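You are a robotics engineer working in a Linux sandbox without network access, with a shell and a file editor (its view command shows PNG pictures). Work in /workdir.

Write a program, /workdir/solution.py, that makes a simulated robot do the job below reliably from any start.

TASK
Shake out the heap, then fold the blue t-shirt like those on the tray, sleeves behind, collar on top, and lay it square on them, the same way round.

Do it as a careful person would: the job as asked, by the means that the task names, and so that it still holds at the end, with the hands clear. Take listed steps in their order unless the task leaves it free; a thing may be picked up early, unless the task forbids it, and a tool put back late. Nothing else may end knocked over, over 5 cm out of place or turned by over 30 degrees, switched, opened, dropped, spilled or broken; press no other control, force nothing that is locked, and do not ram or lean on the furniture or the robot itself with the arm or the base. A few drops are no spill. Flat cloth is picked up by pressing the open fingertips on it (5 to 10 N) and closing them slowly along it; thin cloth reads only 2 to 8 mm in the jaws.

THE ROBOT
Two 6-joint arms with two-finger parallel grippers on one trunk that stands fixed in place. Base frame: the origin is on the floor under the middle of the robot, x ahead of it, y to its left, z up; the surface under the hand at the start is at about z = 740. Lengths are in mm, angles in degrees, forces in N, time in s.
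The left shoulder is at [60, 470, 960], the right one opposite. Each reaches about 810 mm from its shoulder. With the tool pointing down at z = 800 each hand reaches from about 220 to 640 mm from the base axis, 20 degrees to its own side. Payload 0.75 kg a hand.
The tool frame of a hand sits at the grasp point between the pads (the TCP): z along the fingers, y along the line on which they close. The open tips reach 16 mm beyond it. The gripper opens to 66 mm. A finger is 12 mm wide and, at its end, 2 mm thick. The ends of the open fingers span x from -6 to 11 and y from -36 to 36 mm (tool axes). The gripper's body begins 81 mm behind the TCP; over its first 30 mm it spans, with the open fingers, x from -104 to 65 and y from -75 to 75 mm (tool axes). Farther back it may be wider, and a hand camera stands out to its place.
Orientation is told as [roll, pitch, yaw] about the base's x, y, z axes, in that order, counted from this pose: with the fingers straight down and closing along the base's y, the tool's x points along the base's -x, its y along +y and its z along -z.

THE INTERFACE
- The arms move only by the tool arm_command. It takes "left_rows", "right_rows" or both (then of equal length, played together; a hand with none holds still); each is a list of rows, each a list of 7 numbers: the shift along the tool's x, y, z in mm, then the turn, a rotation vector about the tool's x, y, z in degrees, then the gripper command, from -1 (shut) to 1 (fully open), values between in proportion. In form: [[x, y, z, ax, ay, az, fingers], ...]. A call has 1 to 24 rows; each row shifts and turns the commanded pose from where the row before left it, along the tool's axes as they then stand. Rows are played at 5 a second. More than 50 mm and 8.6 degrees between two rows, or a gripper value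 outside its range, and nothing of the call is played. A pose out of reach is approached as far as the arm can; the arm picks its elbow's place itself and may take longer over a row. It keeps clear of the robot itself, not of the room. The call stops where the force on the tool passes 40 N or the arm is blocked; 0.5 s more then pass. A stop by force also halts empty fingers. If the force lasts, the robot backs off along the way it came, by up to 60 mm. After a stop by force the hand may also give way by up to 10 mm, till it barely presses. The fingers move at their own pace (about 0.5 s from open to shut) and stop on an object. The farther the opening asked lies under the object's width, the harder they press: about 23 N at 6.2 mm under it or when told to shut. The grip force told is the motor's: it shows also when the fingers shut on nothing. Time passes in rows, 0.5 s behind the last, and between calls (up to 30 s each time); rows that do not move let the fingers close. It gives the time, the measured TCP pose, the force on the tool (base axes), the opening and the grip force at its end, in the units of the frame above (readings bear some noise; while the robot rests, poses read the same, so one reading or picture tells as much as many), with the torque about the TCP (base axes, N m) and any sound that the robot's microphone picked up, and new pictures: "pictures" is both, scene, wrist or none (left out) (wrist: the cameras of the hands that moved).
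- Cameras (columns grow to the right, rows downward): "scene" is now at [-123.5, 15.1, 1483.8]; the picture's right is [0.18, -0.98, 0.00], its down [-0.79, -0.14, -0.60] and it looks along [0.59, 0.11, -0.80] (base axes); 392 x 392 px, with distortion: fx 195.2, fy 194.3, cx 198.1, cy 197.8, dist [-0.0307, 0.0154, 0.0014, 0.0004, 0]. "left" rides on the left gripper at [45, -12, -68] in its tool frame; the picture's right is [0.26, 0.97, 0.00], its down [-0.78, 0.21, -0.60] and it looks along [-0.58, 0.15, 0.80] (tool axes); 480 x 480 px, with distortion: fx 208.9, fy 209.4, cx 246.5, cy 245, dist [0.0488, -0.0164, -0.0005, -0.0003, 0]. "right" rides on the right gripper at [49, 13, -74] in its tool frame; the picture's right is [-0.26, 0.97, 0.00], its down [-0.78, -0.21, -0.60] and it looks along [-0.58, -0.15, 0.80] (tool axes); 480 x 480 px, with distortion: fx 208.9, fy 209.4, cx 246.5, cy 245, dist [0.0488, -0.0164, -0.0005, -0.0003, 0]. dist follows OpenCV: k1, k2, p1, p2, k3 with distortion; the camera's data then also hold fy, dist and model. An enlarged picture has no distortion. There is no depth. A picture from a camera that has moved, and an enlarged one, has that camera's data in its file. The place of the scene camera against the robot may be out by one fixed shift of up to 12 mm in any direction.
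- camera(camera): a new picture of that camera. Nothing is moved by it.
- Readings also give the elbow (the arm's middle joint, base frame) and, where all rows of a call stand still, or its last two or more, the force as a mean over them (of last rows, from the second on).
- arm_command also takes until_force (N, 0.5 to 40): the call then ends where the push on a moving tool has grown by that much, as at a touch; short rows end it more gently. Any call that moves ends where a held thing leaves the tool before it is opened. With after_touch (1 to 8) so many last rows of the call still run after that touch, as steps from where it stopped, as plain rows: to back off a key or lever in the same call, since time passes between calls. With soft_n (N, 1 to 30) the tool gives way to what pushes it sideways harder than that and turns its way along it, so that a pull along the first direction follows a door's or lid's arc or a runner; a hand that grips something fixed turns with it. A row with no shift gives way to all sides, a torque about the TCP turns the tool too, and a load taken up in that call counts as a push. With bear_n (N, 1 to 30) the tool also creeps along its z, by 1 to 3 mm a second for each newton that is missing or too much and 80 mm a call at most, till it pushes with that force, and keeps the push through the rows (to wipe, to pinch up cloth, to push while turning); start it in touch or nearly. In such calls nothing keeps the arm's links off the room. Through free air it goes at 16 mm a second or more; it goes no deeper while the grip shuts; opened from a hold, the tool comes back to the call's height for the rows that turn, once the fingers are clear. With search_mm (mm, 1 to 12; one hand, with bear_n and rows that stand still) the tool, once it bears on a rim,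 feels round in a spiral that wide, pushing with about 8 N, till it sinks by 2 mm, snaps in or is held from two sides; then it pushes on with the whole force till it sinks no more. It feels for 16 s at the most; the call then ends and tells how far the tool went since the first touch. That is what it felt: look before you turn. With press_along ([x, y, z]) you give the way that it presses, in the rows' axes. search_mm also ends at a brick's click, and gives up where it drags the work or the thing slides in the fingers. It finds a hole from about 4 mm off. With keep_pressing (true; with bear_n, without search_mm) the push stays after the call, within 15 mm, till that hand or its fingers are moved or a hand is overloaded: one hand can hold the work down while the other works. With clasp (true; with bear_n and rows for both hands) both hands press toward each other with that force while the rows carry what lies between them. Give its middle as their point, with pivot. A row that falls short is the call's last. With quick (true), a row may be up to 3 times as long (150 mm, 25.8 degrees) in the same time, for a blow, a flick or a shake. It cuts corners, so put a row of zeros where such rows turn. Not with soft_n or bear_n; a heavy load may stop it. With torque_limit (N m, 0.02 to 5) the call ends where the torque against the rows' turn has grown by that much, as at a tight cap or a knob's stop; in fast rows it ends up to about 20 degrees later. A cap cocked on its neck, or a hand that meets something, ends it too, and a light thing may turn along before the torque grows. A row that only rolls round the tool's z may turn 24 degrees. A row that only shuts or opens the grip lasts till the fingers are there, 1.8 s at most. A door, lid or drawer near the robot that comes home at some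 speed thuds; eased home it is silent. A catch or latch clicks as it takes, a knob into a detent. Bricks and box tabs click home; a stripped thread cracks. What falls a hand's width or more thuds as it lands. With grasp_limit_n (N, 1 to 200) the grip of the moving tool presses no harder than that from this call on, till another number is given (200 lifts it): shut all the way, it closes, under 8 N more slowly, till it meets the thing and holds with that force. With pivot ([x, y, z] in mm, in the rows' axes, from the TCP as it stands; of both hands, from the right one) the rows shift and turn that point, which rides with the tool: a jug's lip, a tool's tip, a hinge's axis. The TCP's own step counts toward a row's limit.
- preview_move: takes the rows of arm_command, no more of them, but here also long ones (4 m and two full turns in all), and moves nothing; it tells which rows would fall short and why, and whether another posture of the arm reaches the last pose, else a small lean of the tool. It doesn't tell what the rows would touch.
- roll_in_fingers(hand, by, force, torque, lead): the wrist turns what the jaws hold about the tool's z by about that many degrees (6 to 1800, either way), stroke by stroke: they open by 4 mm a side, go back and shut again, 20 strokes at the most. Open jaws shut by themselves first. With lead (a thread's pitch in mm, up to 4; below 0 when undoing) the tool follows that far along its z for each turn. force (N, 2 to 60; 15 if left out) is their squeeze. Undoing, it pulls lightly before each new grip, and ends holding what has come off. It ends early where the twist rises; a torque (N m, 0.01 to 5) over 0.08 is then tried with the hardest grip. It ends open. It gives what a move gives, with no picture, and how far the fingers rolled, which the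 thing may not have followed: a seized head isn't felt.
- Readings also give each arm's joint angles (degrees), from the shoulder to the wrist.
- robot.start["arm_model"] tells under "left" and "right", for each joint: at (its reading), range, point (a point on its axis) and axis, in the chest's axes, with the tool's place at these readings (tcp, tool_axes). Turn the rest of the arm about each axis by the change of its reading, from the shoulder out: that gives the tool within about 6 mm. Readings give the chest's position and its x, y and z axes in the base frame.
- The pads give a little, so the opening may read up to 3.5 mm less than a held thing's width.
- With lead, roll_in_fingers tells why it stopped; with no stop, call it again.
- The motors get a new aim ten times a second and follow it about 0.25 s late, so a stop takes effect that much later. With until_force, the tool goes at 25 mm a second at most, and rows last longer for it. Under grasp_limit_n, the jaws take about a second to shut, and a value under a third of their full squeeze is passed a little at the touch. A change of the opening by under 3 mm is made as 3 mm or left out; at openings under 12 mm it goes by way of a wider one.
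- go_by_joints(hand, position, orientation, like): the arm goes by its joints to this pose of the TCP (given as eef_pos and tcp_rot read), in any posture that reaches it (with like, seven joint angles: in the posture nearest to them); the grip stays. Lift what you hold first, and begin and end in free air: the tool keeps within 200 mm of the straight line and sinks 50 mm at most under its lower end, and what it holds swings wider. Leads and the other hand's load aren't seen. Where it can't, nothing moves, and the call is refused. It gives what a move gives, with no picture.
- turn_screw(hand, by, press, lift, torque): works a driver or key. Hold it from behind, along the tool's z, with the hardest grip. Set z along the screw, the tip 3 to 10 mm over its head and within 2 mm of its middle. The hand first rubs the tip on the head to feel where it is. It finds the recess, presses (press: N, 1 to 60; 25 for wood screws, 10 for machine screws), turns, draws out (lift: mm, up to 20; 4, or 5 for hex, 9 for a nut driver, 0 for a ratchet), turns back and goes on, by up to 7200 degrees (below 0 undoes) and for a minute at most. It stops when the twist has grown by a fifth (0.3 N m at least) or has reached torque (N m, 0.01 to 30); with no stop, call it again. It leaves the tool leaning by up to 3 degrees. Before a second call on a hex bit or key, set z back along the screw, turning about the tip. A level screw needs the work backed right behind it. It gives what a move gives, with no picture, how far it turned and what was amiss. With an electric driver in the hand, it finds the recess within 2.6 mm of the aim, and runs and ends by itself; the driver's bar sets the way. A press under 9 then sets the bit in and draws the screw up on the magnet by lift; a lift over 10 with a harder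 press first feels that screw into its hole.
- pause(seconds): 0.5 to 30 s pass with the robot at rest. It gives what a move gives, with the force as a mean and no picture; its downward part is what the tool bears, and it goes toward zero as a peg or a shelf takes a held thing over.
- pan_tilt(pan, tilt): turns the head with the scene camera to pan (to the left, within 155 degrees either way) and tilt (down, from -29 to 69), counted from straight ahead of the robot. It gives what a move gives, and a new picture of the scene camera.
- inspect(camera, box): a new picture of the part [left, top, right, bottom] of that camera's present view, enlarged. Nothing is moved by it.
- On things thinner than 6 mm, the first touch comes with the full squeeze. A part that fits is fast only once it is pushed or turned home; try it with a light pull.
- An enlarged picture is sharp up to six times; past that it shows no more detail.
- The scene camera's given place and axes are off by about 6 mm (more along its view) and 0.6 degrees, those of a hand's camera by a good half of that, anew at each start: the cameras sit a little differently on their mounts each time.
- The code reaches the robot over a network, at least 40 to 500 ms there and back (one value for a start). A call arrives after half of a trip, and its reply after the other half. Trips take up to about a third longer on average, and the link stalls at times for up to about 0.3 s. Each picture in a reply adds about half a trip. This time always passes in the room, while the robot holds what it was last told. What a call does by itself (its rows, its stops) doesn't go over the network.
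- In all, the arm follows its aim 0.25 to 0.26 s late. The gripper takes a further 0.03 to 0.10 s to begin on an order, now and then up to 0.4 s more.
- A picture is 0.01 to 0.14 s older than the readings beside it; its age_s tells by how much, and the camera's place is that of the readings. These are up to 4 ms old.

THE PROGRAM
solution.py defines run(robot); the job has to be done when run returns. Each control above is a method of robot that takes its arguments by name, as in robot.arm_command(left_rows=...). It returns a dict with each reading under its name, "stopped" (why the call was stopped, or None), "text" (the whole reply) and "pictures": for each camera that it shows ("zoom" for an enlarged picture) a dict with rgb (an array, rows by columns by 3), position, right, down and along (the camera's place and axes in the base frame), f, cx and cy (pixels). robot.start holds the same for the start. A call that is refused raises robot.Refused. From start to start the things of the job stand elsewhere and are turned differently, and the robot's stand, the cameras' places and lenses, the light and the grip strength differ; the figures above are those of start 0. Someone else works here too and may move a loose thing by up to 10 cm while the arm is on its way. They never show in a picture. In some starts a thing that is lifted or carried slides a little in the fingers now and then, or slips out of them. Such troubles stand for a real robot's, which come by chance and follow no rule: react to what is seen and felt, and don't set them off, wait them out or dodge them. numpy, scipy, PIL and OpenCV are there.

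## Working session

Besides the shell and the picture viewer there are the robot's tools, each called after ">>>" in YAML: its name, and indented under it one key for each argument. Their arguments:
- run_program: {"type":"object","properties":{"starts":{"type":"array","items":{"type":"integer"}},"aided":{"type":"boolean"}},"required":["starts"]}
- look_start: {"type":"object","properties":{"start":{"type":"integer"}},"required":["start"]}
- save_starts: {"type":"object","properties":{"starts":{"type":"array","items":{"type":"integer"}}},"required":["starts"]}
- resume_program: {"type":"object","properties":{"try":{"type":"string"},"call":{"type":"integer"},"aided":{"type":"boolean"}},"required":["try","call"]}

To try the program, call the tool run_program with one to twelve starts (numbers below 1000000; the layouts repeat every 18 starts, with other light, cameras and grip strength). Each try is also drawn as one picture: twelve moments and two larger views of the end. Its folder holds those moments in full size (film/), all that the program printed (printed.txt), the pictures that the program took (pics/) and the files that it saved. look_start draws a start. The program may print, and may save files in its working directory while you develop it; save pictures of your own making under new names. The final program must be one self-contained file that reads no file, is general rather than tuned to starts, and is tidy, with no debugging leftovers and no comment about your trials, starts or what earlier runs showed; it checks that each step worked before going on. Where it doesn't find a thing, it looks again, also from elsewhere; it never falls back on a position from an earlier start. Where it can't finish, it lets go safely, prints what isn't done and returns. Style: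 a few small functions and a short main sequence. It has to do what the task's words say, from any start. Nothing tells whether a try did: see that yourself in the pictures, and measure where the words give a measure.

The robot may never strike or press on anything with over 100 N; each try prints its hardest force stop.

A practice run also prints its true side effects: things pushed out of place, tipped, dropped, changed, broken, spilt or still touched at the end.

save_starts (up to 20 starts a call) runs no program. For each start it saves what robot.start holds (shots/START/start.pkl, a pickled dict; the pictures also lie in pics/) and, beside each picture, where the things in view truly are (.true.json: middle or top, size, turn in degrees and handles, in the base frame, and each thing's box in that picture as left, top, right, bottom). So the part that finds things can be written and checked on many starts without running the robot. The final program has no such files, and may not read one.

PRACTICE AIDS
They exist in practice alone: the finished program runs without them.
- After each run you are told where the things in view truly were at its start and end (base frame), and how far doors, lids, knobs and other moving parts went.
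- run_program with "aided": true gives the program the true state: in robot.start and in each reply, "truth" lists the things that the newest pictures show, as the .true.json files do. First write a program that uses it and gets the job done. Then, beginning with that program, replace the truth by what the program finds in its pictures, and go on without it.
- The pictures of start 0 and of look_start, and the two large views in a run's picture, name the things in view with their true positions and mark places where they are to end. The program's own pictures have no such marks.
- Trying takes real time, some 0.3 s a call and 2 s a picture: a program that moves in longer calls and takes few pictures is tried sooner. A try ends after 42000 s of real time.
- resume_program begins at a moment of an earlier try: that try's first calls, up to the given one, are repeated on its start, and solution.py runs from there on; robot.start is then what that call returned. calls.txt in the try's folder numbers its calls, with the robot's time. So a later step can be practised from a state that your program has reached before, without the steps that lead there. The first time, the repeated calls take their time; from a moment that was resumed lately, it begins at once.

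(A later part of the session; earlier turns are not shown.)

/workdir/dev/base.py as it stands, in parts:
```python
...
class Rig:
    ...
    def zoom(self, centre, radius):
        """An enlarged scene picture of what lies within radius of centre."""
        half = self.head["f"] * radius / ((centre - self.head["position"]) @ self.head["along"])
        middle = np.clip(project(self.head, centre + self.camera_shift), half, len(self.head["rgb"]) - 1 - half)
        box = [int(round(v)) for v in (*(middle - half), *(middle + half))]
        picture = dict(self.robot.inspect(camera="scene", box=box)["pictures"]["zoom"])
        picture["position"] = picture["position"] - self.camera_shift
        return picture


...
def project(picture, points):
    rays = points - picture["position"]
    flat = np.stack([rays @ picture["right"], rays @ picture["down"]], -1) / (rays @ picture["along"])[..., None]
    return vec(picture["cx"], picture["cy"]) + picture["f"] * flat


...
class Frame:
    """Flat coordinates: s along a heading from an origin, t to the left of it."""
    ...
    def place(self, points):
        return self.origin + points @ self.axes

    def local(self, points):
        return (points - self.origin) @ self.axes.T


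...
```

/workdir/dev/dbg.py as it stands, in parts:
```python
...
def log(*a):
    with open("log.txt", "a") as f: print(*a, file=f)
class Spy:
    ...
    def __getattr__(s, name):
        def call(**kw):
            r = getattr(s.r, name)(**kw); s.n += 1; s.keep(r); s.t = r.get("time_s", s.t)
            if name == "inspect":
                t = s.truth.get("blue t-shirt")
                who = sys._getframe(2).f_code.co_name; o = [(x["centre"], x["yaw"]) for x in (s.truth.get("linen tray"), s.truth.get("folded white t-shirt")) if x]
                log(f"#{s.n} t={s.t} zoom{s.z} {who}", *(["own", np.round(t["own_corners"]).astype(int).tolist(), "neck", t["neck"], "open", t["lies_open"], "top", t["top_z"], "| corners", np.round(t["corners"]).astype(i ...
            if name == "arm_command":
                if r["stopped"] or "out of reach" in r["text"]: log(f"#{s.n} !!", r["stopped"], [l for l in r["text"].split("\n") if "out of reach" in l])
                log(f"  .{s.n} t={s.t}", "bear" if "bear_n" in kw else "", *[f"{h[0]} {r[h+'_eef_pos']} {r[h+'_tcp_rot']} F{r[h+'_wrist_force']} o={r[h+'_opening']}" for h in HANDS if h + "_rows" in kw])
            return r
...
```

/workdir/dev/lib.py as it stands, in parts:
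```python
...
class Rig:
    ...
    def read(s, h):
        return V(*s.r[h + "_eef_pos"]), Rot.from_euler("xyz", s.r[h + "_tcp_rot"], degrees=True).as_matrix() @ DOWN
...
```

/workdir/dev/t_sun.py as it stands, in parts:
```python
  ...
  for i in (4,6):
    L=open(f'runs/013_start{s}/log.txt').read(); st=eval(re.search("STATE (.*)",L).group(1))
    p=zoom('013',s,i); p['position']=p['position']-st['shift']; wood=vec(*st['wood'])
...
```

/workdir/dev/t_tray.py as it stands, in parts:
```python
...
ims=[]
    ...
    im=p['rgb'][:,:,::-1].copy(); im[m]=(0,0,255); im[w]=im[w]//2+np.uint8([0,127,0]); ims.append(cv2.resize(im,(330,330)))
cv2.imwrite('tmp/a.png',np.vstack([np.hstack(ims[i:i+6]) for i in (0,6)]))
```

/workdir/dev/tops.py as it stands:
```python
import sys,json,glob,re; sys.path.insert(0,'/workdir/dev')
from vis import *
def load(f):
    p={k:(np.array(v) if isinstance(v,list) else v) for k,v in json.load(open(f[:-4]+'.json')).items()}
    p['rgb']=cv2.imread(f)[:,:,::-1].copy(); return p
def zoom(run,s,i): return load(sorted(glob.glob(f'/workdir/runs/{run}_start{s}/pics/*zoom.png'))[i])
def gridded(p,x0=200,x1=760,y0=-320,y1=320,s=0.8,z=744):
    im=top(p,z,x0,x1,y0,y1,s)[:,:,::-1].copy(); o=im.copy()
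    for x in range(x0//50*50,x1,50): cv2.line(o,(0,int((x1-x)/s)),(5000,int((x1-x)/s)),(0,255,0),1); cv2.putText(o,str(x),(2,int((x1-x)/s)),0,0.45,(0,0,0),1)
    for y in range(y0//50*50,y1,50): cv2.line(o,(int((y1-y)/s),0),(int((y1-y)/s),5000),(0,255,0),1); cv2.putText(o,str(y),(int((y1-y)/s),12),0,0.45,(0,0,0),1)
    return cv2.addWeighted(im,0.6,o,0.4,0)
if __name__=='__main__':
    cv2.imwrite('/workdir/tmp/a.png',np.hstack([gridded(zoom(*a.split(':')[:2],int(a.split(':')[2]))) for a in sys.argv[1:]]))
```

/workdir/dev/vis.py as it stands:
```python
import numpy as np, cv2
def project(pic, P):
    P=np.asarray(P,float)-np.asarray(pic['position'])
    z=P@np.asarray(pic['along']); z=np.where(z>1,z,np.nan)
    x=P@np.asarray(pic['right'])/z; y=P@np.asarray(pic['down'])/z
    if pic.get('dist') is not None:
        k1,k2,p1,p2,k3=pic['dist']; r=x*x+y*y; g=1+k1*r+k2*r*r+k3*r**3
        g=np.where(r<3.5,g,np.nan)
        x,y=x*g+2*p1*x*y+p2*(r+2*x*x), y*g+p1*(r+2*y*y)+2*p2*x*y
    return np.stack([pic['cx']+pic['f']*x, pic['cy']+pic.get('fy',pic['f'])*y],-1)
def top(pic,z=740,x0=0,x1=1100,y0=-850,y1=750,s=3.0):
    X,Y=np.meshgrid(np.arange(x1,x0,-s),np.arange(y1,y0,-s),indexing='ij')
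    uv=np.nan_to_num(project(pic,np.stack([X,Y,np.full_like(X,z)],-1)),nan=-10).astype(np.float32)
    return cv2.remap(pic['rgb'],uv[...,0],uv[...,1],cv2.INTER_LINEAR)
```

>>> run_program:
  starts: [1,2,3,4,6,11,12,17]
  aided: true

```text
start 1: the program ran to its end; ended at 220 s after 97 calls; force stops 0; side effects: none; picture: runs/015_start1/film.png
truly, at the start (base frame, mm): blue t-shirt middle [443.0, -81.0, 774.0], its own corners (two of the hem, then the upper outer ends) [[365.0, -66.0, 741.0], [436.0, -76.0, 741.0], [462.0, -190.0, 741.0], [412.0, 7.0, 741.0]], the middle of its top edge [521.0, -128.0, 748.0], 20% lying open
truly, at the end (base frame, mm): blue t-shirt middle [431.0, 16.0, 746.0], its own corners (two of the hem, then the upper outer ends) [[514.0, -19.0, 741.0], [317.0, -233.0, 742.0], [628.0, -111.0, 747.0], [324.0, 270.0, 750.0]], the middle of its top edge [549.0, 141.0, 742.0], 68% lying open; folded white t-shirt middle [445.0, -539.0, 776.0], turned -74.0 degrees; folded yellow t-shirt middle [454.0, -531.0, 755.0], turned -77.0 degrees; linen tray middle [449.0, -533.0, 746.0], turned -75.0 degrees

start 2: the program ran to its end; ended at 192 s after 102 calls; force stops 0; side effects: none; picture: runs/015_start2/film.png
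truly, at the start (base frame, mm): blue t-shirt middle [443.0, -104.0, 774.0], its own corners (two of the hem, then the upper outer ends) [[363.0, -98.0, 741.0], [435.0, -100.0, 741.0], [472.0, -210.0, 741.0], [402.0, -20.0, 741.0]], the middle of its top edge [525.0, -143.0, 748.0], 20% lying open
truly, at the end (base frame, mm): blue t-shirt middle [342.0, -553.0, 800.0], its own corners (two of the hem, then the upper outer ends) [[402.0, -527.0, 800.0], [416.0, -593.0, 794.0], [357.0, -515.0, 811.0], [387.0, -548.0, 792.0]], the middle of its top edge [466.0, -559.0, 788.0], 31% lying open; folded white t-shirt middle [350.0, -556.0, 776.0], turned -79.0 degrees; folded yellow t-shirt middle [361.0, -544.0, 755.0], turned -82.0 degrees; linen tray middle [354.0, -550.0, 746.0], turned -80.0 degrees

start 3: the program ran to its end; ended at 134 s after 82 calls; force stops 0; side effects: tee tray was pushed out of place; picture: runs/015_start3/film.png
truly, at the start (base frame, mm): blue t-shirt middle [464.0, 125.0, 774.0], its own corners (two of the hem, then the upper outer ends) [[386.0, 106.0, 741.0], [455.0, 127.0, 741.0], [526.0, 35.0, 741.0], [398.0, 192.0, 741.0]], the middle of its top edge [554.0, 115.0, 748.0], 20% lying open; folded white t-shirt middle [441.0, -440.0, 776.0], turned -65.0 degrees; folded yellow t-shirt middle [448.0, -433.0, 755.0], turned -68.0 degrees; linen tray middle [443.0, -434.0, 746.0], turned -67.0 degrees
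truly, at the end (base frame, mm): blue t-shirt middle [463.0, 123.0, 747.0], its own corners (two of the hem, then the upper outer ends) [[646.0, 98.0, 742.0], [357.0, 25.0, 741.0], [332.0, 37.0, 769.0], [634.0, 169.0, 746.0]], the middle of its top edge [493.0, 12.0, 742.0], 50% lying open; folded white t-shirt middle [456.0, -186.0, 776.0], turned -157.0 degrees; folded yellow t-shirt middle [465.0, -194.0, 755.0], turned -159.0 degrees; linen tray middle [463.0, -189.0, 746.0], turned -158.0 degrees

start 4: the program ran to its end; ended at 244 s after 130 calls; force stops 0; side effects: none; picture: runs/015_start4/film.png
truly, at the start (base frame, mm): blue t-shirt middle [392.0, 70.0, 774.0], its own corners (two of the hem, then the upper outer ends) [[314.0, 86.0, 741.0], [385.0, 75.0, 741.0], [409.0, -39.0, 741.0], [363.0, 159.0, 741.0]], the middle of its top edge [469.0, 21.0, 748.0], 20% lying open; folded white t-shirt middle [459.0, -394.0, 776.0], turned -86.0 degrees; folded yellow t-shirt middle [469.0, -392.0, 755.0], turned -88.0 degrees; linen tray middle [464.0, -389.0, 746.0], turned -87.0 degrees
truly, at the end (base frame, mm): blue t-shirt middle [434.0, -392.0, 803.0], its own corners (two of the hem, then the upper outer ends) [[450.0, -425.0, 788.0], [408.0, -370.0, 793.0], [470.0, -350.0, 806.0], [498.0, -393.0, 795.0]], the middle of its top edge [574.0, -417.0, 788.0], 31% lying open; folded white t-shirt middle [461.0, -394.0, 776.0], turned -85.0 degrees; folded yellow t-shirt middle [471.0, -391.0, 755.0], turned -87.0 degrees; linen tray middle [468.0, -389.0, 746.0], turned -86.0 degrees

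start 6: the program ran to its end; ended at 194 s after 128 calls; force stops 0; side effects: none; picture: runs/015_start6/film.png
truly, at the start (base frame, mm): blue t-shirt middle [496.0, 59.0, 774.0], its own corners (two of the hem, then the upper outer ends) [[418.0, 42.0, 741.0], [487.0, 62.0, 741.0], [555.0, -33.0, 741.0], [433.0, 128.0, 741.0]], the middle of its top edge [586.0, 47.0, 748.0], 20% lying open; folded white t-shirt middle [500.0, -411.0, 776.0], turned -78.0 degrees; folded yellow t-shirt middle [511.0, -399.0, 755.0], turned -81.0 degrees; linen tray middle [504.0, -405.0, 746.0], turned -79.0 degrees
truly, at the end (base frame, mm): blue t-shirt middle [492.0, -417.0, 799.0], its own corners (two of the hem, then the upper outer ends) [[559.0, -408.0, 788.0], [589.0, -438.0, 792.0], [492.0, -379.0, 798.0], [492.0, -431.0, 796.0]], the middle of its top edge [604.0, -407.0, 788.0], 29% lying open; folded white t-shirt middle [484.0, -431.0, 776.0], turned -77.0 degrees; folded yellow t-shirt middle [503.0, -415.0, 755.0], turned -80.0 degrees; linen tray middle [511.0, -410.0, 746.0], turned -78.0 degrees

start 11: the program ran to its end; ended at 153 s after 100 calls; force stops 0; side effects: none; picture: runs/015_start11/film.png
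truly, at the start (base frame, mm): blue t-shirt middle [424.0, -12.0, 774.0], its own corners (two of the hem, then the upper outer ends) [[359.0, -58.0, 741.0], [415.0, -13.0, 741.0], [515.0, -74.0, 741.0], [339.0, 27.0, 741.0]], the middle of its top edge [512.0, 11.0, 748.0], 20% lying open
truly, at the end (base frame, mm): blue t-shirt middle [469.0, -573.0, 798.0], its own corners (two of the hem, then the upper outer ends) [[545.0, -563.0, 788.0], [536.0, -619.0, 795.0], [499.0, -539.0, 795.0], [483.0, -590.0, 788.0]], the middle of its top edge [582.0, -574.0, 779.0], 29% lying open; folded white t-shirt middle [464.0, -565.0, 776.0], turned -91.0 degrees; folded yellow t-shirt middle [475.0, -567.0, 755.0], turned -93.0 degrees; linen tray middle [473.0, -557.0, 746.0], turned -91.0 degrees

start 12: the program ran to its end; ended at 191 s after 111 calls; force stops 0; side effects: none; picture: runs/015_start12/film.png
truly, at the start (base frame, mm): blue t-shirt middle [325.0, -31.0, 774.0], its own corners (two of the hem, then the upper outer ends) [[245.0, -35.0, 741.0], [317.0, -27.0, 741.0], [369.0, -132.0, 741.0], [274.0, 47.0, 741.0]], the middle of its top edge [412.0, -58.0, 748.0], 20% lying open
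truly, at the end (base frame, mm): blue t-shirt middle [464.0, -497.0, 802.0], its own corners (two of the hem, then the upper outer ends) [[549.0, -514.0, 788.0], [553.0, -562.0, 795.0], [459.0, -473.0, 817.0], [468.0, -514.0, 788.0]], the middle of its top edge [572.0, -486.0, 793.0], 26% lying open; folded white t-shirt middle [468.0, -515.0, 776.0], turned -86.0 degrees; folded yellow t-shirt middle [477.0, -512.0, 755.0], turned -89.0 degrees; linen tray middle [474.0, -510.0, 746.0], turned -88.0 degrees

start 17: the program ran to its end; ended at 174 s after 93 calls; force stops 0; side effects: none; picture: runs/015_start17/film.png
truly, at the start (base frame, mm): blue t-shirt middle [518.0, 25.0, 774.0], its own corners (two of the hem, then the upper outer ends) [[439.0, 12.0, 741.0], [510.0, 28.0, 741.0], [573.0, -70.0, 741.0], [459.0, 97.0, 741.0]], the middle of its top edge [607.0, 8.0, 748.0], 20% lying open
truly, at the end (base frame, mm): blue t-shirt middle [435.0, 4.0, 745.0], its own corners (two of the hem, then the upper outer ends) [[323.0, 273.0, 748.0], [506.0, 53.0, 741.0], [327.0, -247.0, 750.0], [621.0, 124.0, 743.0]], the middle of its top edge [549.0, -123.0, 742.0], 68% lying open; folded white t-shirt middle [544.0, -417.0, 776.0], turned -97.0 degrees; folded yellow t-shirt middle [554.0, -417.0, 755.0], turned -99.0 degrees; linen tray middle [550.0, -413.0, 746.0], turned -98.0 degrees
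```

```bash
cd /workdir && cat > dev/ov.py <<'E'
"""ov.py run starts size who[,who..] [maxn] -> rows = starts, cols = zooms taken by these callers"""
import sys,cv2,numpy as np,glob,re
run,size=sys.argv[1],int(sys.argv[3]); who=sys.argv[4].split(','); rows=[]
sl=eval('slice('+sys.argv[5]+')') if len(sys.argv)>5 else slice(None)
for s in sys.argv[2].split(','):
    d=f'runs/{run}_start{s}' if ':' not in s else 'runs/%s_start%s'%tuple(s.split(':'))
    fs=sorted(glob.glob(d+'/pics/*zoom.png')); row=[]
    Z=re.findall(r'zoom(\d+) (\S+)(?:.*? open (\S+))?',open(d+'/log.txt').read()); off=len(fs)-len(Z)
    for i,w,o in Z:
        if w in who:
            im=cv2.resize(cv2.imread(fs[int(i)+off]),(size,size),interpolation=cv2.INTER_AREA); cv2.putText(im,f'{s}:{i} {o}',(4,16),0,0.5,(0,255,255),1); row.append(im)
    if row[sl]: rows.append(row[sl])
n=max(map(len,rows)); rows=[np.hstack(r+[r[0]*0]*(n-len(r))) for r in rows]
per=int(sys.argv[6]) if len(sys.argv)>6 else 1
while len(rows)%per: rows.append(rows[0]*0)
cv2.imwrite('tmp/a.png',np.vstack([np.hstack(rows[i:i+per]) for i in range(0,len(rows),per)]))
E
python3 dev/ov.py 015 1,2,3,4,6,11,12,17 230 look; for s in 1 2 3 4 6 11 12 17; do echo "== $s"; grep "STEP\|SETB\|GIVE\|!!\|  hem\|real" runs/015_start$s/log.txt | sed 's/patch.*//; s/STEP //' | cut -c1-150 | tr '\n' ';'; echo; done
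```

```text
== 1
  hem F[509, -18, -119] [0.55, 0.0] 185 ;lay_by_corners after 7 . ;  hem F[589, 45, -172] [0.91, 0.68] 289 ;lay_by_hem after 25 . ;  hem F[264, 1, -1] [0.93, 0.49] 393 ;lay_by_corners after 39 . ;  hem F[311, 40, 0] [0.97, 0.24] 274 ;lay_by_corners after 54 . ;  hem F[296, 49, 4] [0.86, 0.21] 297 ;lay_by_corners after 69 . ;  hem F[331, 37, -1] [0.91, 0.18] 287 ;lay_by_corners after 83 . ;real 2089.407566547394;
== 2
  hem F[418, -188, 59] [0.33, 0.0] 178 ;lay_by_corners after 7 . ;  hem F[588, 53, -173] [0.95, 0.65] 292 ;lay_by_hem after 25 . ;  hem F[263, 12, 3] [0.96, 0.57] 383 ;fold_in_half after 39 . ;fold_onto_pile after 51 . .;lift_by_side after 68 . ;lay_on_pile after 73 . F[379, -212, 18];real 1726.9182755947113;
== 3
  hem F[492, 211, -92] [0.58, 0.0] 187 ;lay_by_corners after 7 . ;  hem F[599, 45, -176] [0.94, 0.54] 294 ;lay_by_corners after 25 . ;  hem F[612, 12, -179] [0.88, 0.66] 304 ;lay_by_hem after 40 . ;  hem F[285, 8, 0] [0.97, 0.62] 385 ;fold_in_half after 54 . ;fold_onto_pile after 66 . .;#79 !! None ['right hand out of reach, approached as far as the arm can: row 2 (row 2: joint 6 at its end (1 is at the shoulder); short by 4.0 mm and ;#81 !! None ['right hand out of reach, approached as far as the arm can: row 1 (row 1: joint 6 at its end (1 is at the shoulder); short by 0.0 mm and ;#82 !! None ['right hand out of reach, approached as far as the arm can: row 4 (row 4: joint 6 at its end (1 is at the shoulder); short by 32.0 mm and;SETBACK a move was cut short (out of reach);GIVEUP a move was cut short (out of reach);real 1054.3781080245972;
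== 4
  hem F[446, 156, -110] [0.55, 0.0] 206 ;lay_by_corners after 7 . ;  hem F[614, 19, -180] [0.95, 0.84] 306 ;lay_by_hem after 25 . ;  hem F[260, 4, 2] [0.92, 0.66] 398 ;fold_in_half after 39 . ;fold_onto_pile after 51 . .;lift_by_side after 70 . ;lay_on_pile after 75 . F[372, -224, 24];real 2038.8451726436615;
== 6
  hem F[535, 149, -97] [0.57, 0.0] 188 ;lay_by_corners after 7 . ;  hem F[610, 11, 178] [0.91, 0.96] 311 ;lay_by_hem after 25 . ;  hem F[270, 2, 1] [0.91, 0.83] 401 ;fold_in_half after 39 . ;fold_onto_pile after 51 . .;lift_by_side after 79 . ;lay_on_pile after 84 . F[374, -218, 19];real 1586.370233297348;
== 11
  hem F[454, 66, -104] [0.41, 0.0] 169 ;lay_by_corners after 7 . ;  hem F[582, 7, 178] [0.97, 0.98] 274 ;lay_by_hem after 25 . ;  hem F[258, 14, -1] [0.9, 0.89] 370 ;fold_in_half after 39 . ;fold_onto_pile after 51 . .;lift_by_side after 68 . ;lay_on_pile after 73 . F[373, -204, 17];real 1433.9577045440674;
== 12
  hem F[384, 41, -122] [0.39, 0.0] 184 ;lay_by_corners after 7 . ;  hem F[613, 13, 180] [0.85, 0.96] 309 ;lay_by_hem after 25 . ;  hem F[254, 6, 1] [0.98, 0.77] 406 ;fold_in_half after 39 . ;fold_onto_pile after 51 . .;lift_by_side after 68 . ;lay_on_pile after 73 . F[377, -212, 19];#78 !! None ['right hand out of reach, approached as far as the arm can: row 13 (row 13: joint 6 at its end (1 is at the shoulder); short by 11.0 mm a;real 1662.353322505951;
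== 17
  hem F[557, 108, -99] [0.56, 0.0] 184 ;lay_by_corners after 7 . ;  hem F[589, 50, -176] [0.91, 0.74] 291 ;lay_by_hem after 25 . ;  hem F[267, 15, 0] [0.98, 0.53] 367 ;lay_by_corners after 39 . ;  hem F[301, -4, 2] [0.89, 0.2] 288 ;lay_by_corners after 53 . ;  hem F[341, -33, 7] [0.93, 0.21] 304 ;lay_by_corners after 66 . ;  hem F[341, -28, 4] [0.96, 0.21] 300 ;lay_by_corners after 79 . ;real 1800.8318645954132;
```

View /workdir/tmp/a.png

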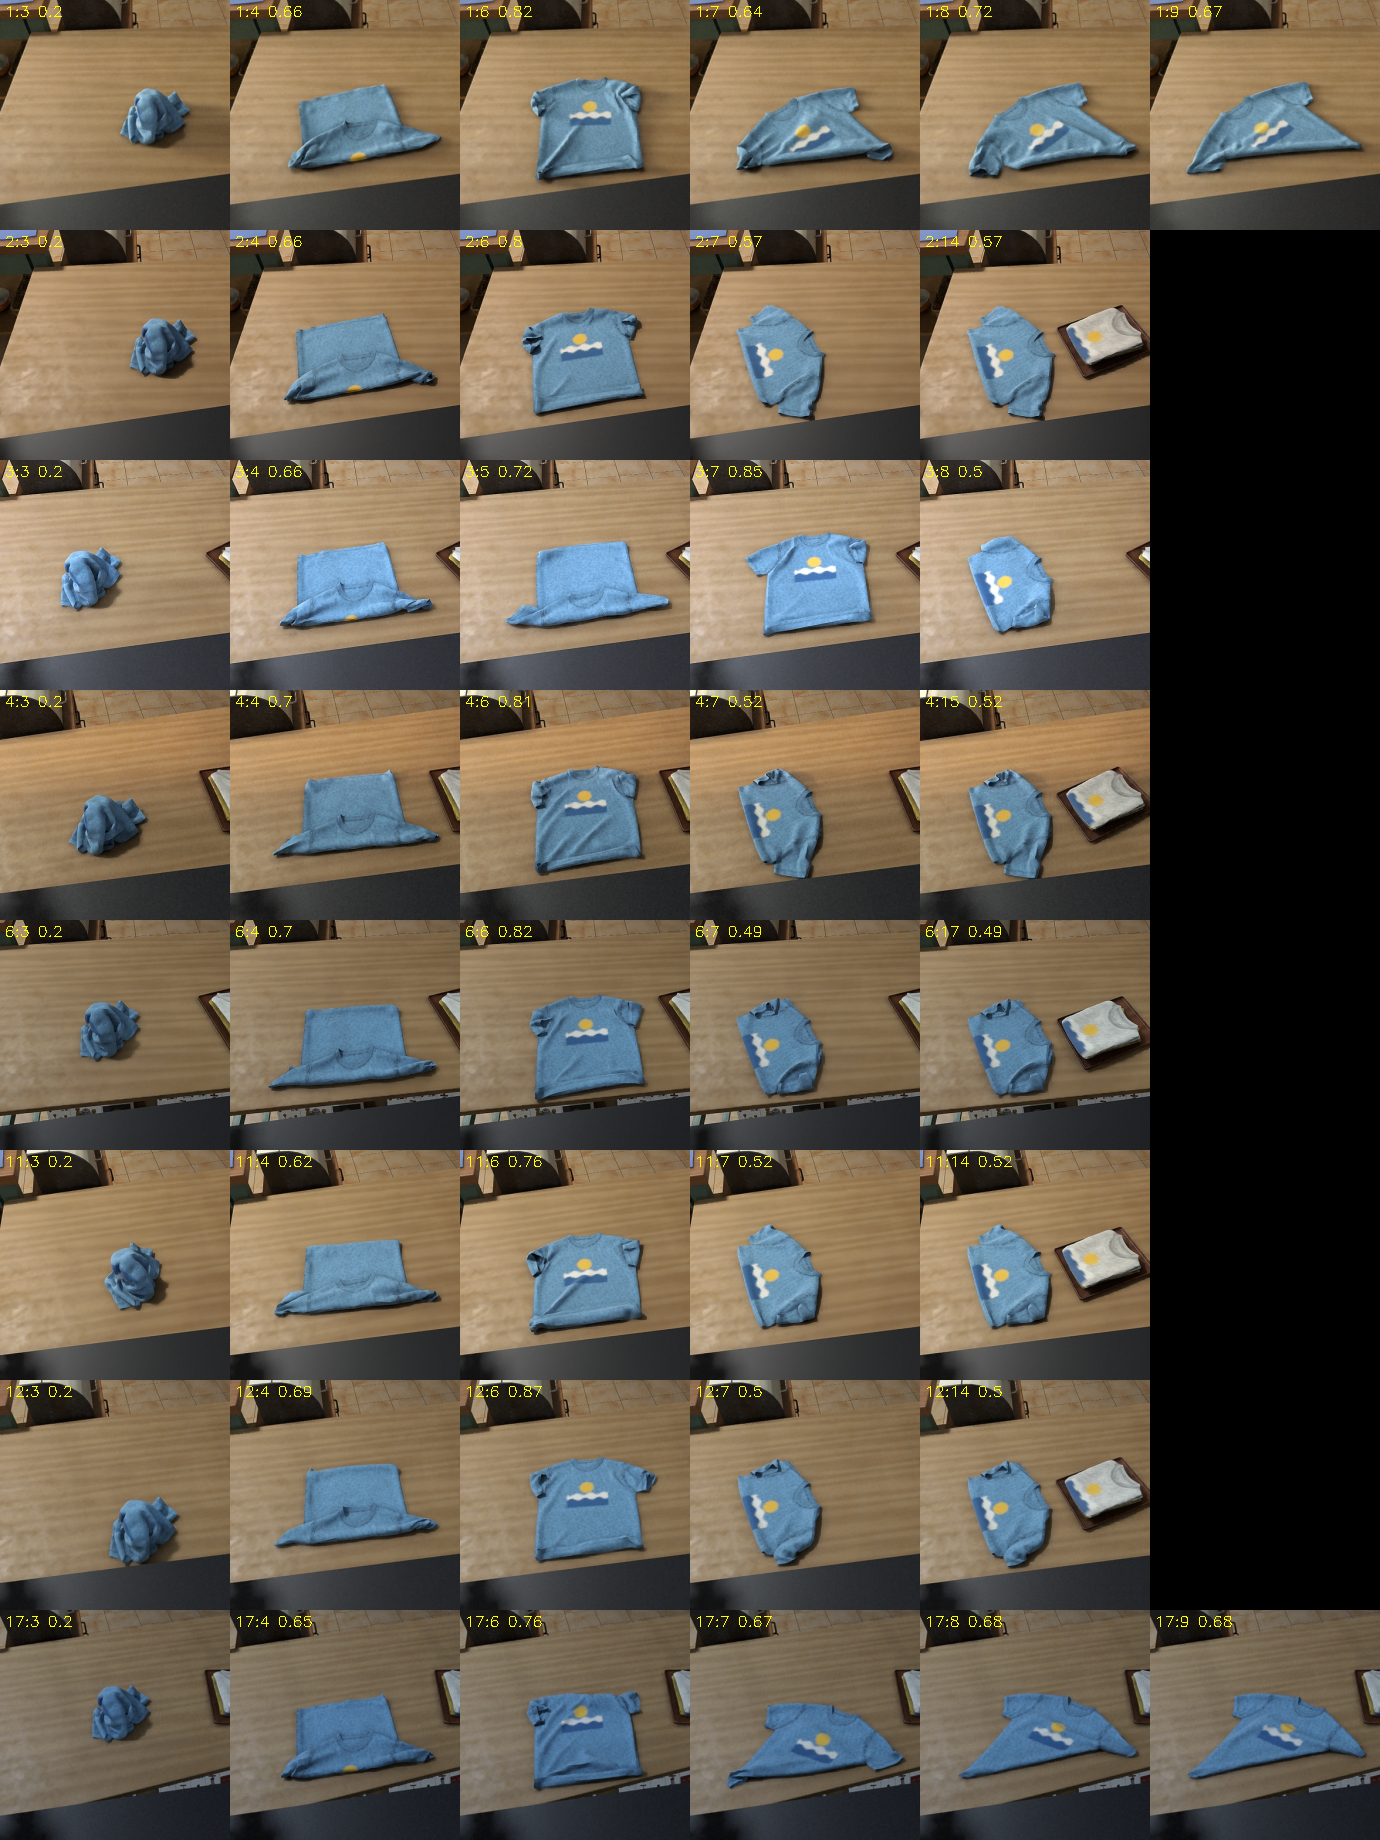

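```bash
cd /workdir && python3 dev/ov.py 015 2,4,6,11,12 330 fling,lay_on_pile,run; for s in 3 6; do grep -A70 "STEP fold_onto" runs/015_start$s/log.txt | sed 's/own.*| tray//' | grep -v "sight \[\|zoom.*sight" | cut -c1-150 | head -48 | tail -42; echo; done
```

```text
STEP fold_onto_pile after 66 . .
#67 t=116.0 zoom9 find_tray  [([443.0, -434.0, 746.0], -67.0), ([441.0, -440.0, 776.0], -65.0)]
  find_tray F[452, -430, 24]
  .68 t=117.9  r [588.6, -367.0, 888.6] [-8.9, -2.0, -65.5] F[-13.9, -3.4, -1.6] o=0.0
  .69 t=119.3  r [600.2, -361.1, 817.3] [-9.0, -2.1, -66.0] F[-14.0, -4.2, 1.0] o=0.0
#71 t=119.3 zoom11 find_tray  [([443.0, -434.0, 746.0], -67.0), ([441.0, -440.0, 776.0], -65.0)]
  find_tray F[452, -430, 24]
  .72 t=121.4  r [574.0, -379.6, 761.4] [-17.7, -0.2, -65.9] F[-10.9, -2.6, 1.8] o=24.1
  .73 t=123.0 bear r [576.0, -379.4, 758.9] [-16.9, -0.3, -65.8] F[10.4, 2.7, 9.6] o=23.1
  .74 t=124.0  r [576.3, -380.1, 759.0] [-16.9, -0.4, -65.9] F[4.9, 1.8, 9.2] o=5.9
  .75 t=128.6  r [519.9, -339.5, 757.9] [-17.8, 1.0, -160.8] F[9.2, 1.5, 4.6] o=10.5
#76 t=128.6 zoom12 find_tray  [([433.0, -237.0, 746.0], -138.0), ([426.0, -236.0, 776.0], -136.0)]
  find_tray F[442, -236, -47]
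  .77 t=129.8  r [518.7, -317.6, 758.6] [-17.7, 0.4, -172.8] F[4.7, -0.5, 8.8] o=10.5
#78 t=129.8 zoom13 find_tray  [([457.0, -199.0, 746.0], -150.0), ([450.0, -197.0, 776.0], -149.0)]
  find_tray F[466, -199, -60]
#79 !! None ['right hand out of reach, approached as far as the arm can: row 2 (row 2: joint 6 at its end (1 is at the shoulder); short by 4.0 mm and 
  .79 t=130.9  r [508.6, -315.0, 758.4] [-18.4, 1.5, 178.8] F[8.8, 1.2, 5.9] o=10.8
#80 t=130.9 zoom14 find_tray  [([462.0, -189.0, 746.0], -157.0), ([456.0, -186.0, 776.0], -156.0)]
  find_tray F[470, -190, -67]
#81 !! None ['right hand out of reach, approached as far as the arm can: row 1 (row 1: joint 6 at its end (1 is at the shoulder); short by 0.0 mm and 
  .81 t=132.9  r [507.6, -315.3, 758.8] [-18.3, 1.4, 179.2] F[-1.7, -1.8, 0.0] o=16.4
#82 !! None ['right hand out of reach, approached as far as the arm can: row 4 (row 4: joint 6 at its end (1 is at the shoulder); short by 32.0 mm and
  .82 t=134.3  r [494.0, -336.0, 838.3] [-18.9, 1.3, 179.7] F[5.3, 1.3, -3.4] o=16.4
SETBACK a move was cut short (out of reach)
GIVEUP a move was cut short (out of reach)
real 1054.3781080245972

  find_tray F[509, -414, 10]
  .57 t=95.4  r [635.2, -383.5, 770.8] [0.8, -0.9, -79.7] F[-5.6, -0.8, 9.0] o=23.4
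  .58 t=97.0 bear r [634.6, -383.7, 770.0] [0.5, -0.9, -79.7] F[1.2, 0.7, 6.5] o=23.6
  .59 t=98.0  r [632.0, -383.9, 767.7] [-0.2, -0.8, -79.7] F[-9.1, -1.9, 4.8] o=0.0
  .60 t=99.2  r [632.1, -383.8, 767.7] [-0.2, -0.8, -79.7] F[7.8, 1.9, 8.4] o=19.6
  .61 t=100.7  r [625.4, -385.2, 871.7] [1.1, -1.0, -79.8] F[0.5, 0.3, -3.4] o=20.0
  .62 t=102.3  r [322.6, -474.1, 1061.8] [-0.1, 1.2, -0.6] F[4.7, 1.5, 2.0] o=66.0
#63 t=102.3 zoom11 find_tray  [([507.0, -405.0, 746.0], -79.0), ([485.0, -414.0, 776.0], -78.0)]
  find_tray F[511, -414, 11]
  .64 t=104.3  r [650.5, -388.2, 879.3] [8.6, -1.1, -79.5] F[-13.8, -2.2, -0.6] o=0.0
  .65 t=105.8  r [662.8, -384.3, 811.2] [9.0, -1.2, -79.9] F[-14.0, -3.3, 1.0] o=0.0
#67 t=105.8 zoom13 find_tray  [([507.0, -405.0, 746.0], -79.0), ([485.0, -414.0, 776.0], -78.0)]
  find_tray F[512, -413, 11]
  .68 t=108.1  r [634.1, -389.0, 763.2] [0.6, -1.0, -79.7] F[1.8, 1.1, 3.2] o=24.0
  .69 t=109.7 bear r [634.3, -388.9, 760.4] [0.7, -1.0, -79.7] F[-2.7, 0.2, 8.9] o=24.4
  .70 t=110.7  r [635.8, -388.8, 760.7] [0.9, -1.0, -80.1] F[-5.2, -0.5, 8.3] o=3.6
  .71 t=115.1  r [517.6, -337.6, 758.6] [-17.8, 1.4, -161.5] F[10.1, 0.5, 5.5] o=5.6
#72 t=115.1 zoom14 find_tray  [([474.0, -208.0, 746.0], -157.0), ([461.0, -188.0, 776.0], -156.0)]
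  find_tray F[477, -211, -67]
  .73 t=116.2  r [503.6, -330.8, 758.5] [-18.0, 1.2, -166.5] F[8.6, -0.7, 6.9] o=5.6
#74 t=116.2 zoom15 find_tray  [([473.0, -197.0, 746.0], -162.0), ([461.0, -177.0, 776.0], -161.0)]
  find_tray F[472, -204, -72]
  .75 t=117.5  r [499.3, -330.3, 756.3] [-18.1, 0.4, -167.2] F[4.0, -0.9, 3.5] o=15.6
  .76 t=118.9  r [496.2, -339.0, 866.9] [-18.2, -1.9, -166.4] F[-0.2, 1.2, -3.4] o=15.6
  .77 t=121.1  r [322.3, -473.0, 1057.8] [0.0, 0.5, 0.1] F[5.7, 1.0, 1.7] o=66.0
#78 t=121.1 zoom16 find_tray  [([473.0, -197.0, 746.0], -162.0), ([461.0, -177.0, 776.0], -161.0)]
  find_tray F[472, -204, -72]
#79 t=121.1 zoom17 look  [([473.0, -197.0, 746.0], -162.0), ([461.0, -177.0, 776.0], -161.0)]
  fold F[430, 226, -70] 0.97 230 [-171.  171.] [76. -3.] 77300.0
STEP lift_by_side after 79 . patch 77300.0 sun [453. 153.] F[430, 226, -70]
  choose_stances {'left': [-66.0, 10.0], 'right': [-65.0, -20.0]}
  .80 t=124.0  l [340.6, 174.3, 876.9] [-0.5, -8.9, -66.2] F[-3.5, 4.9, 0.9] o=39.8 r [394.1, 22.7, 871.7] [-0.9, 18.9, -64.2] F[-7.5, -9.6, 0.2] o=40
  .81 t=125.4  l [345.0, 169.9, 762.4] [-0.2, -9.9, -66.6] F[0.9, -1.6, 3.6] o=39.8 r [396.8, 26.5, 758.4] [-0.2, 19.5, -64.2] F[-7.1, -9.0, 9.3] o=39
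  .82 t=126.7 bear l [345.8, 169.1, 758.7] [-0.1, -10.2, -66.5] F[-2.1, 2.8, 12.3] o=39.8 r [397.0, 26.7, 758.3] [-0.1, 19.6, -64.2] F[-6.6, -8.6, 8.3
  .83 t=133.4 bear l [346.0, 169.1, 758.7] [-0.1, -10.3, -66.5] F[-2.5, 1.7, 7.6] o=4.2 r [399.4, 28.8, 758.1] [0.4, 20.1, -64.4] F[-1.8, -2.5, 7.9] o
  .84 t=136.4  l [407.3, 194.4, 1143.3] [-0.5, -23.7, -67.0] F[-6.8, 2.8, -6.3] o=4.2 r [461.9, 48.0, 1115.5] [45.4, 35.8, -40.1] F[4.6, 5.2, -0.3] o=
STEP lay_on_pile after 84 . F[374, -218, 19]
  .85 t=139.6  l [384.0, -124.1, 1140.7] [6.9, -57.5, -72.6] F[-6.8, 10.5, -5.6] o=4.2 r [446.7, -273.5, 1150.3] [1.2, 25.3, -64.9] F[1.0, 1.9, -1.4] 
#86 t=139.6 zoom18 lay_on_pile  [([473.0, -197.0, 746.0], -162.0), ([461.0, -177.0, 776.0], -161.0)]
  .87 t=142.6  l [539.3, -72.7, 953.6] [12.9, -48.9, -76.0] F[-12.4, 11.2, -1.5] o=4.0 r [598.2, -226.6, 965.3] [15.6, 24.2, -59.0] F[-10.7, -2.3, -1.
#88 t=142.6 zoom19 lay_on_pile  [([473.0, -197.0, 746.0], -162.0), ([461.0, -177.0, 776.0], -161.0)]
  .89 t=146.4  l [361.5, -132.1, 806.5] [38.9, -20.9, -82.9] F[-1.2, 14.9, 6.0] o=4.0 r [402.9, -291.3, 806.6] [35.6, 17.4, -51.6] F[5.8, 3.0, -3.3] o
```

View /workdir/tmp/a.png

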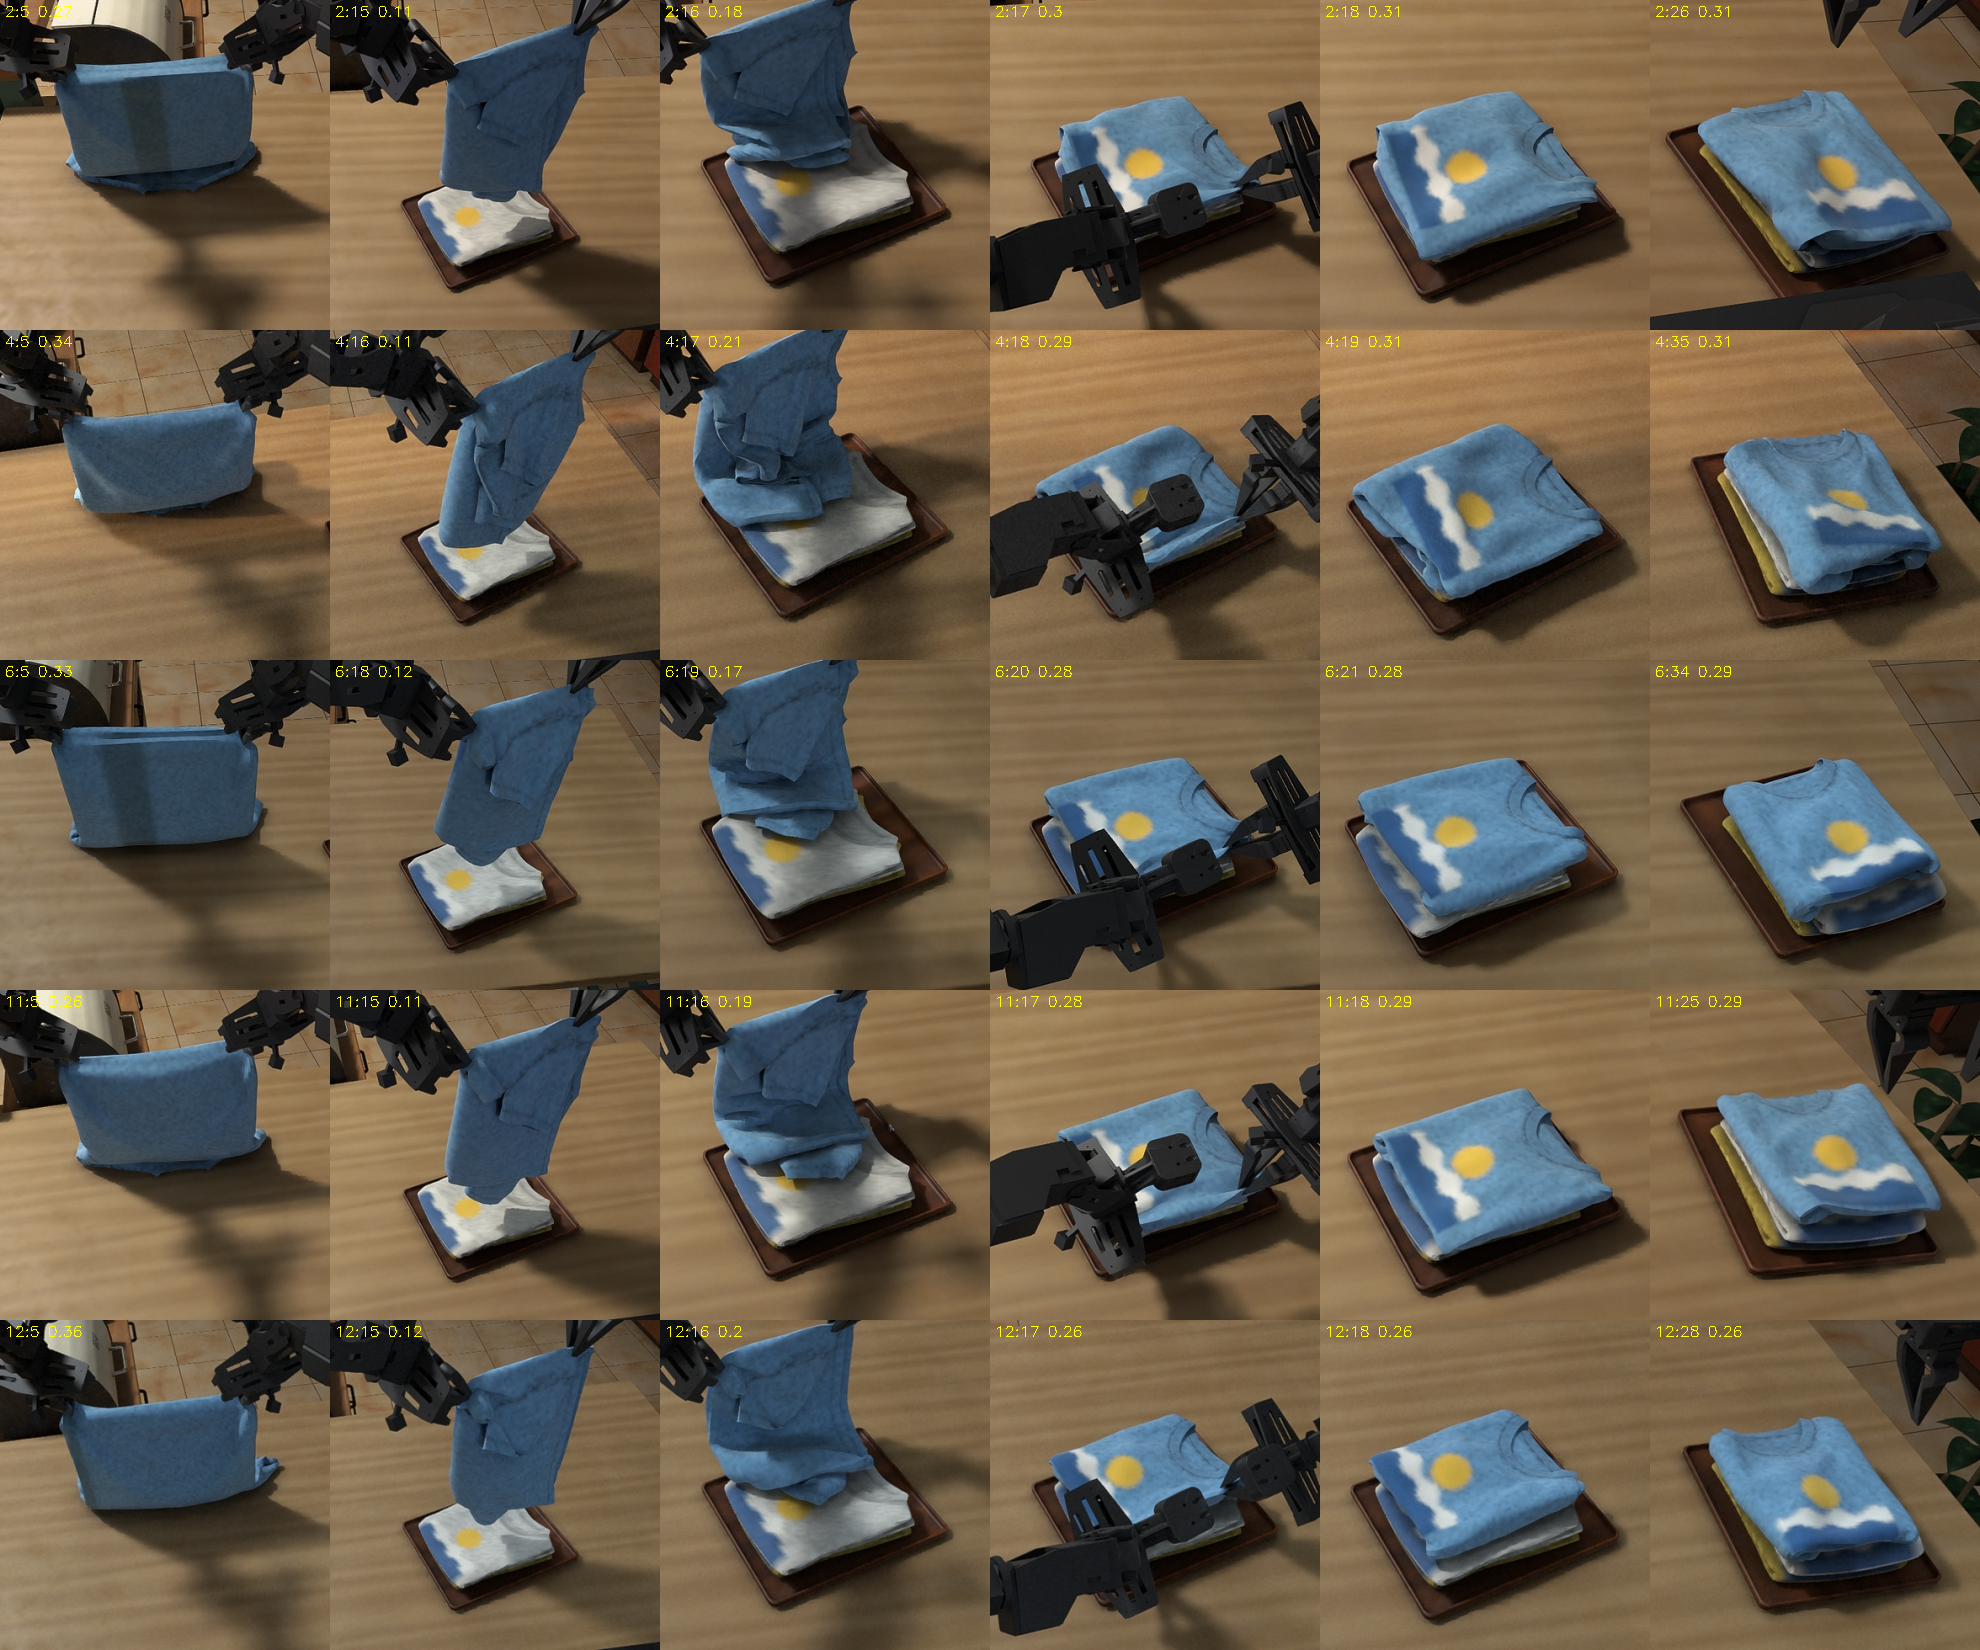

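```bash
cd /workdir && cat > dev/fin.py <<'E'
"""fin.py run starts [who] [k]: top view of k-th zoom by who in the true pile frame + truth numbers"""
import sys; sys.path.insert(0,'/workdir/dev')
from base import *
from tops import load
import re,glob
run=sys.argv[1]; who=sys.argv[3] if len(sys.argv)>3 else 'run'; k=int(sys.argv[4]) if len(sys.argv)>4 else 0; ims=[]
for s in sys.argv[2].split(','):
    d=f'runs/{run}_start{s}' if ':' not in s else 'runs/%s_start%s'%tuple(s.split(':'))
    L=open(d+'/log.txt').read(); st=eval(re.search("STATE (.*)",L).group(1)); fs=sorted(glob.glob(d+'/pics/*zoom.png'))
    Z=[l for l in L.split('\n') if re.search(r'zoom\d+ ',l)]; off=len(fs)-len(Z); Z=[l for l in Z if re.search(r'zoom\d+ '+who,l)]
    if not -len(Z)<=k<len(Z): continue
    l=Z[k]; i=int(re.search(r'zoom(\d+)',l).group(1)); p=load(fs[i+off]); p['position']=p['position']-st['shift']
    T=eval(l.split('| tray')[1]); f=Frame(*T[1][0][:2],T[1][1]+90); C=np.array(eval(l.split('| corners')[1].split('|')[0])); O=np.array(eval(l.split('own')[1].split('neck')[0])); N=np.array(eval(l.split('neck')[1].split('open')[0]))
    loc=lambda P: np.c_[f.local(P[:,:2]),P[:,2]-787].round().astype(int).tolist()
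    print(s,'corners',sorted(loc(C)),'own',loc(O),'neck',loc(N[None])[0],'top',float(l.split('top')[1].split('|')[0])-787, 'open',l.split('open')[1].split()[0])
    m=re.findall(r"tray \[\((\[.*?\]).*\n  find_tray F(.*)",L[:L.index(l)]); e=(np.array(eval(m[-1][1]))[:2]-eval(m[-1][0])[:2]) if m else 0
    S,Tt=np.meshgrid(np.arange(165,-165,-1.),np.arange(150,-150,-1.),indexing='ij'); px=project(p,np.dstack([f.place(np.dstack([S,Tt]))+e,S*0+799])).astype(np.float32)
    im=cv2.remap(p['rgb'][:,:,::-1].copy(),px[...,0],px[...,1],cv2.INTER_LINEAR); cv2.rectangle(im,(150-94,165-114),(150+94,165+114),(0,0,255),1)
    for a,b,_ in loc(C): cv2.circle(im,(150-b,165-a),3,(0,255,0),1)
    cv2.putText(im,s,(4,16),0,0.6,(0,255,255),2); ims.append(im)
n=min(6,len(ims))
while len(ims)%n: ims.append(ims[0]*0)
cv2.imwrite('tmp/a.png',np.vstack([np.hstack(ims[i:i+n]) for i in range(0,len(ims),n)]))
E
python3 dev/fin.py 015 2,4,6,11,12; for s in 2 4 6 11 12; do grep -B1 "STEP lift" runs/015_start$s/log.txt | head -1; done; grep -A9 "STEP lay_on" runs/015_start12/log.txt | sed 's/own.*//' | cut -c1-330; grep -n "^7[3-8]" runs/015_start12/calls.txt | cut -c1-200
```

```text
2 corners [[-116, -86, 3], [-88, 101, 22], [95, -108, 7], [108, 94, 9]] own [[56, 18, 13], [57, -50, 7], [14, 39, 25], [37, 1, 5]] neck [112, -25, 1] top 43.0 open 0.31
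4 corners [[-127, 81, 25], [-104, -99, 12], [86, 94, 13], [95, -109, 2]] own [[-14, -29, 1], [-49, 30, 7], [12, 44, 18], [36, -2, 8]] neck [108, -32, 1] top 54.0 open 0.31
6 corners [[-80, -81, 10], [-80, 112, 16], [111, -89, 10], [115, 92, 10]] own [[78, 6, 1], [102, -30, 5], [19, 49, 11], [8, -2, 9]] neck [123, -3, 2] top 33.0 open 0.28
11 corners [[-101, 80, 26], [-95, -93, 5], [109, 91, 7], [114, -103, 10]] own [[80, 3, 1], [72, -53, 8], [34, 27, 8], [18, -24, 1]] neck [119, -6, -7] top 40.0 open 0.29
12 corners [[-105, 91, 23], [-98, -65, 12], [106, -63, 19], [108, 98, 10]] own [[81, -5, 1], [83, -52, 9], [-5, 42, 30], [0, 1, 1]] neck [107, 23, 6] top 41.0 open 0.26
  fold F[428, 228, -72] 0.95 235 [-159.  159.] [92. -3.] 83456.0
  fold F[431, 227, -72] 0.95 231 [-162.  166.] [82. -3.] 79604.0
  fold F[430, 226, -70] 0.97 230 [-171.  171.] [76. -3.] 77300.0
  fold F[430, 235, -74] 0.94 234 [-172.  172.] [84. -1.] 81116.0
  fold F[423, 232, -71] 0.94 228 [-168.  177.] [76. -3.] 77476.0
STEP lay_on_pile after 73 . F[377, -212, 19]
  .74 t=143.0  l [385.6, -108.4, 1141.2] [5.0, -56.1, -69.6] F[-6.5, 9.9, -4.9] o=3.9 r [447.0, -271.9, 1157.7] [1.6, -24.4, 106.4] F[-5.1, 0.3, -5.6] o=7.2
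#75 t=143.0 zoom15 lay_on_pile 
  .76 t=146.1  l [541.5, -56.3, 956.6] [11.3, -47.7, -73.0] F[-9.5, 8.7, -0.6] o=3.9 r [599.2, -222.3, 965.4] [-13.2, -25.6, 112.9] F[-14.1, -1.8, -0.9] o=7.2
#77 t=146.1 zoom16 lay_on_pile 
#78 !! None ['right hand out of reach, approached as far as the arm can: row 13 (row 13: joint 6 at its end (1 is at the shoulder); short by 11.0 mm and 2.0 degrees)']
  .78 t=149.8  l [374.8, -117.3, 813.9] [37.9, -21.9, -82.0] F[0.4, 2.9, 2.8] o=3.6 r [436.1, -282.6, 828.0] [-34.9, -21.2, 121.3] F[3.7, 1.1, 0.1] o=6.9
#79 t=149.8 zoom17 lay_on_pile 
  .80 t=151.7  l [375.3, -116.9, 814.1] [38.0, -21.8, -81.9] F[-1.9, 4.8, 0.4] o=19.8 r [437.2, -284.2, 828.2] [-35.0, -21.2, 121.3] F[2.1, 0.1, -1.1] o=19.8
  .81 t=153.2  l [336.6, -102.9, 907.8] [37.7, -20.0, -81.3] F[0.7, -0.9, -3.3] o=19.8 r [414.5, -317.5, 936.5] [-34.2, -21.6, 121.3] F[-0.5, 0.2, -4.4] o=19.8
73:73 139.7 s arm_command
74:74 143.0 s arm_command
75:75 143.2 s inspect
76:76 146.1 s arm_command
77:77 146.3 s inspect
78:78 149.8 s arm_command
```

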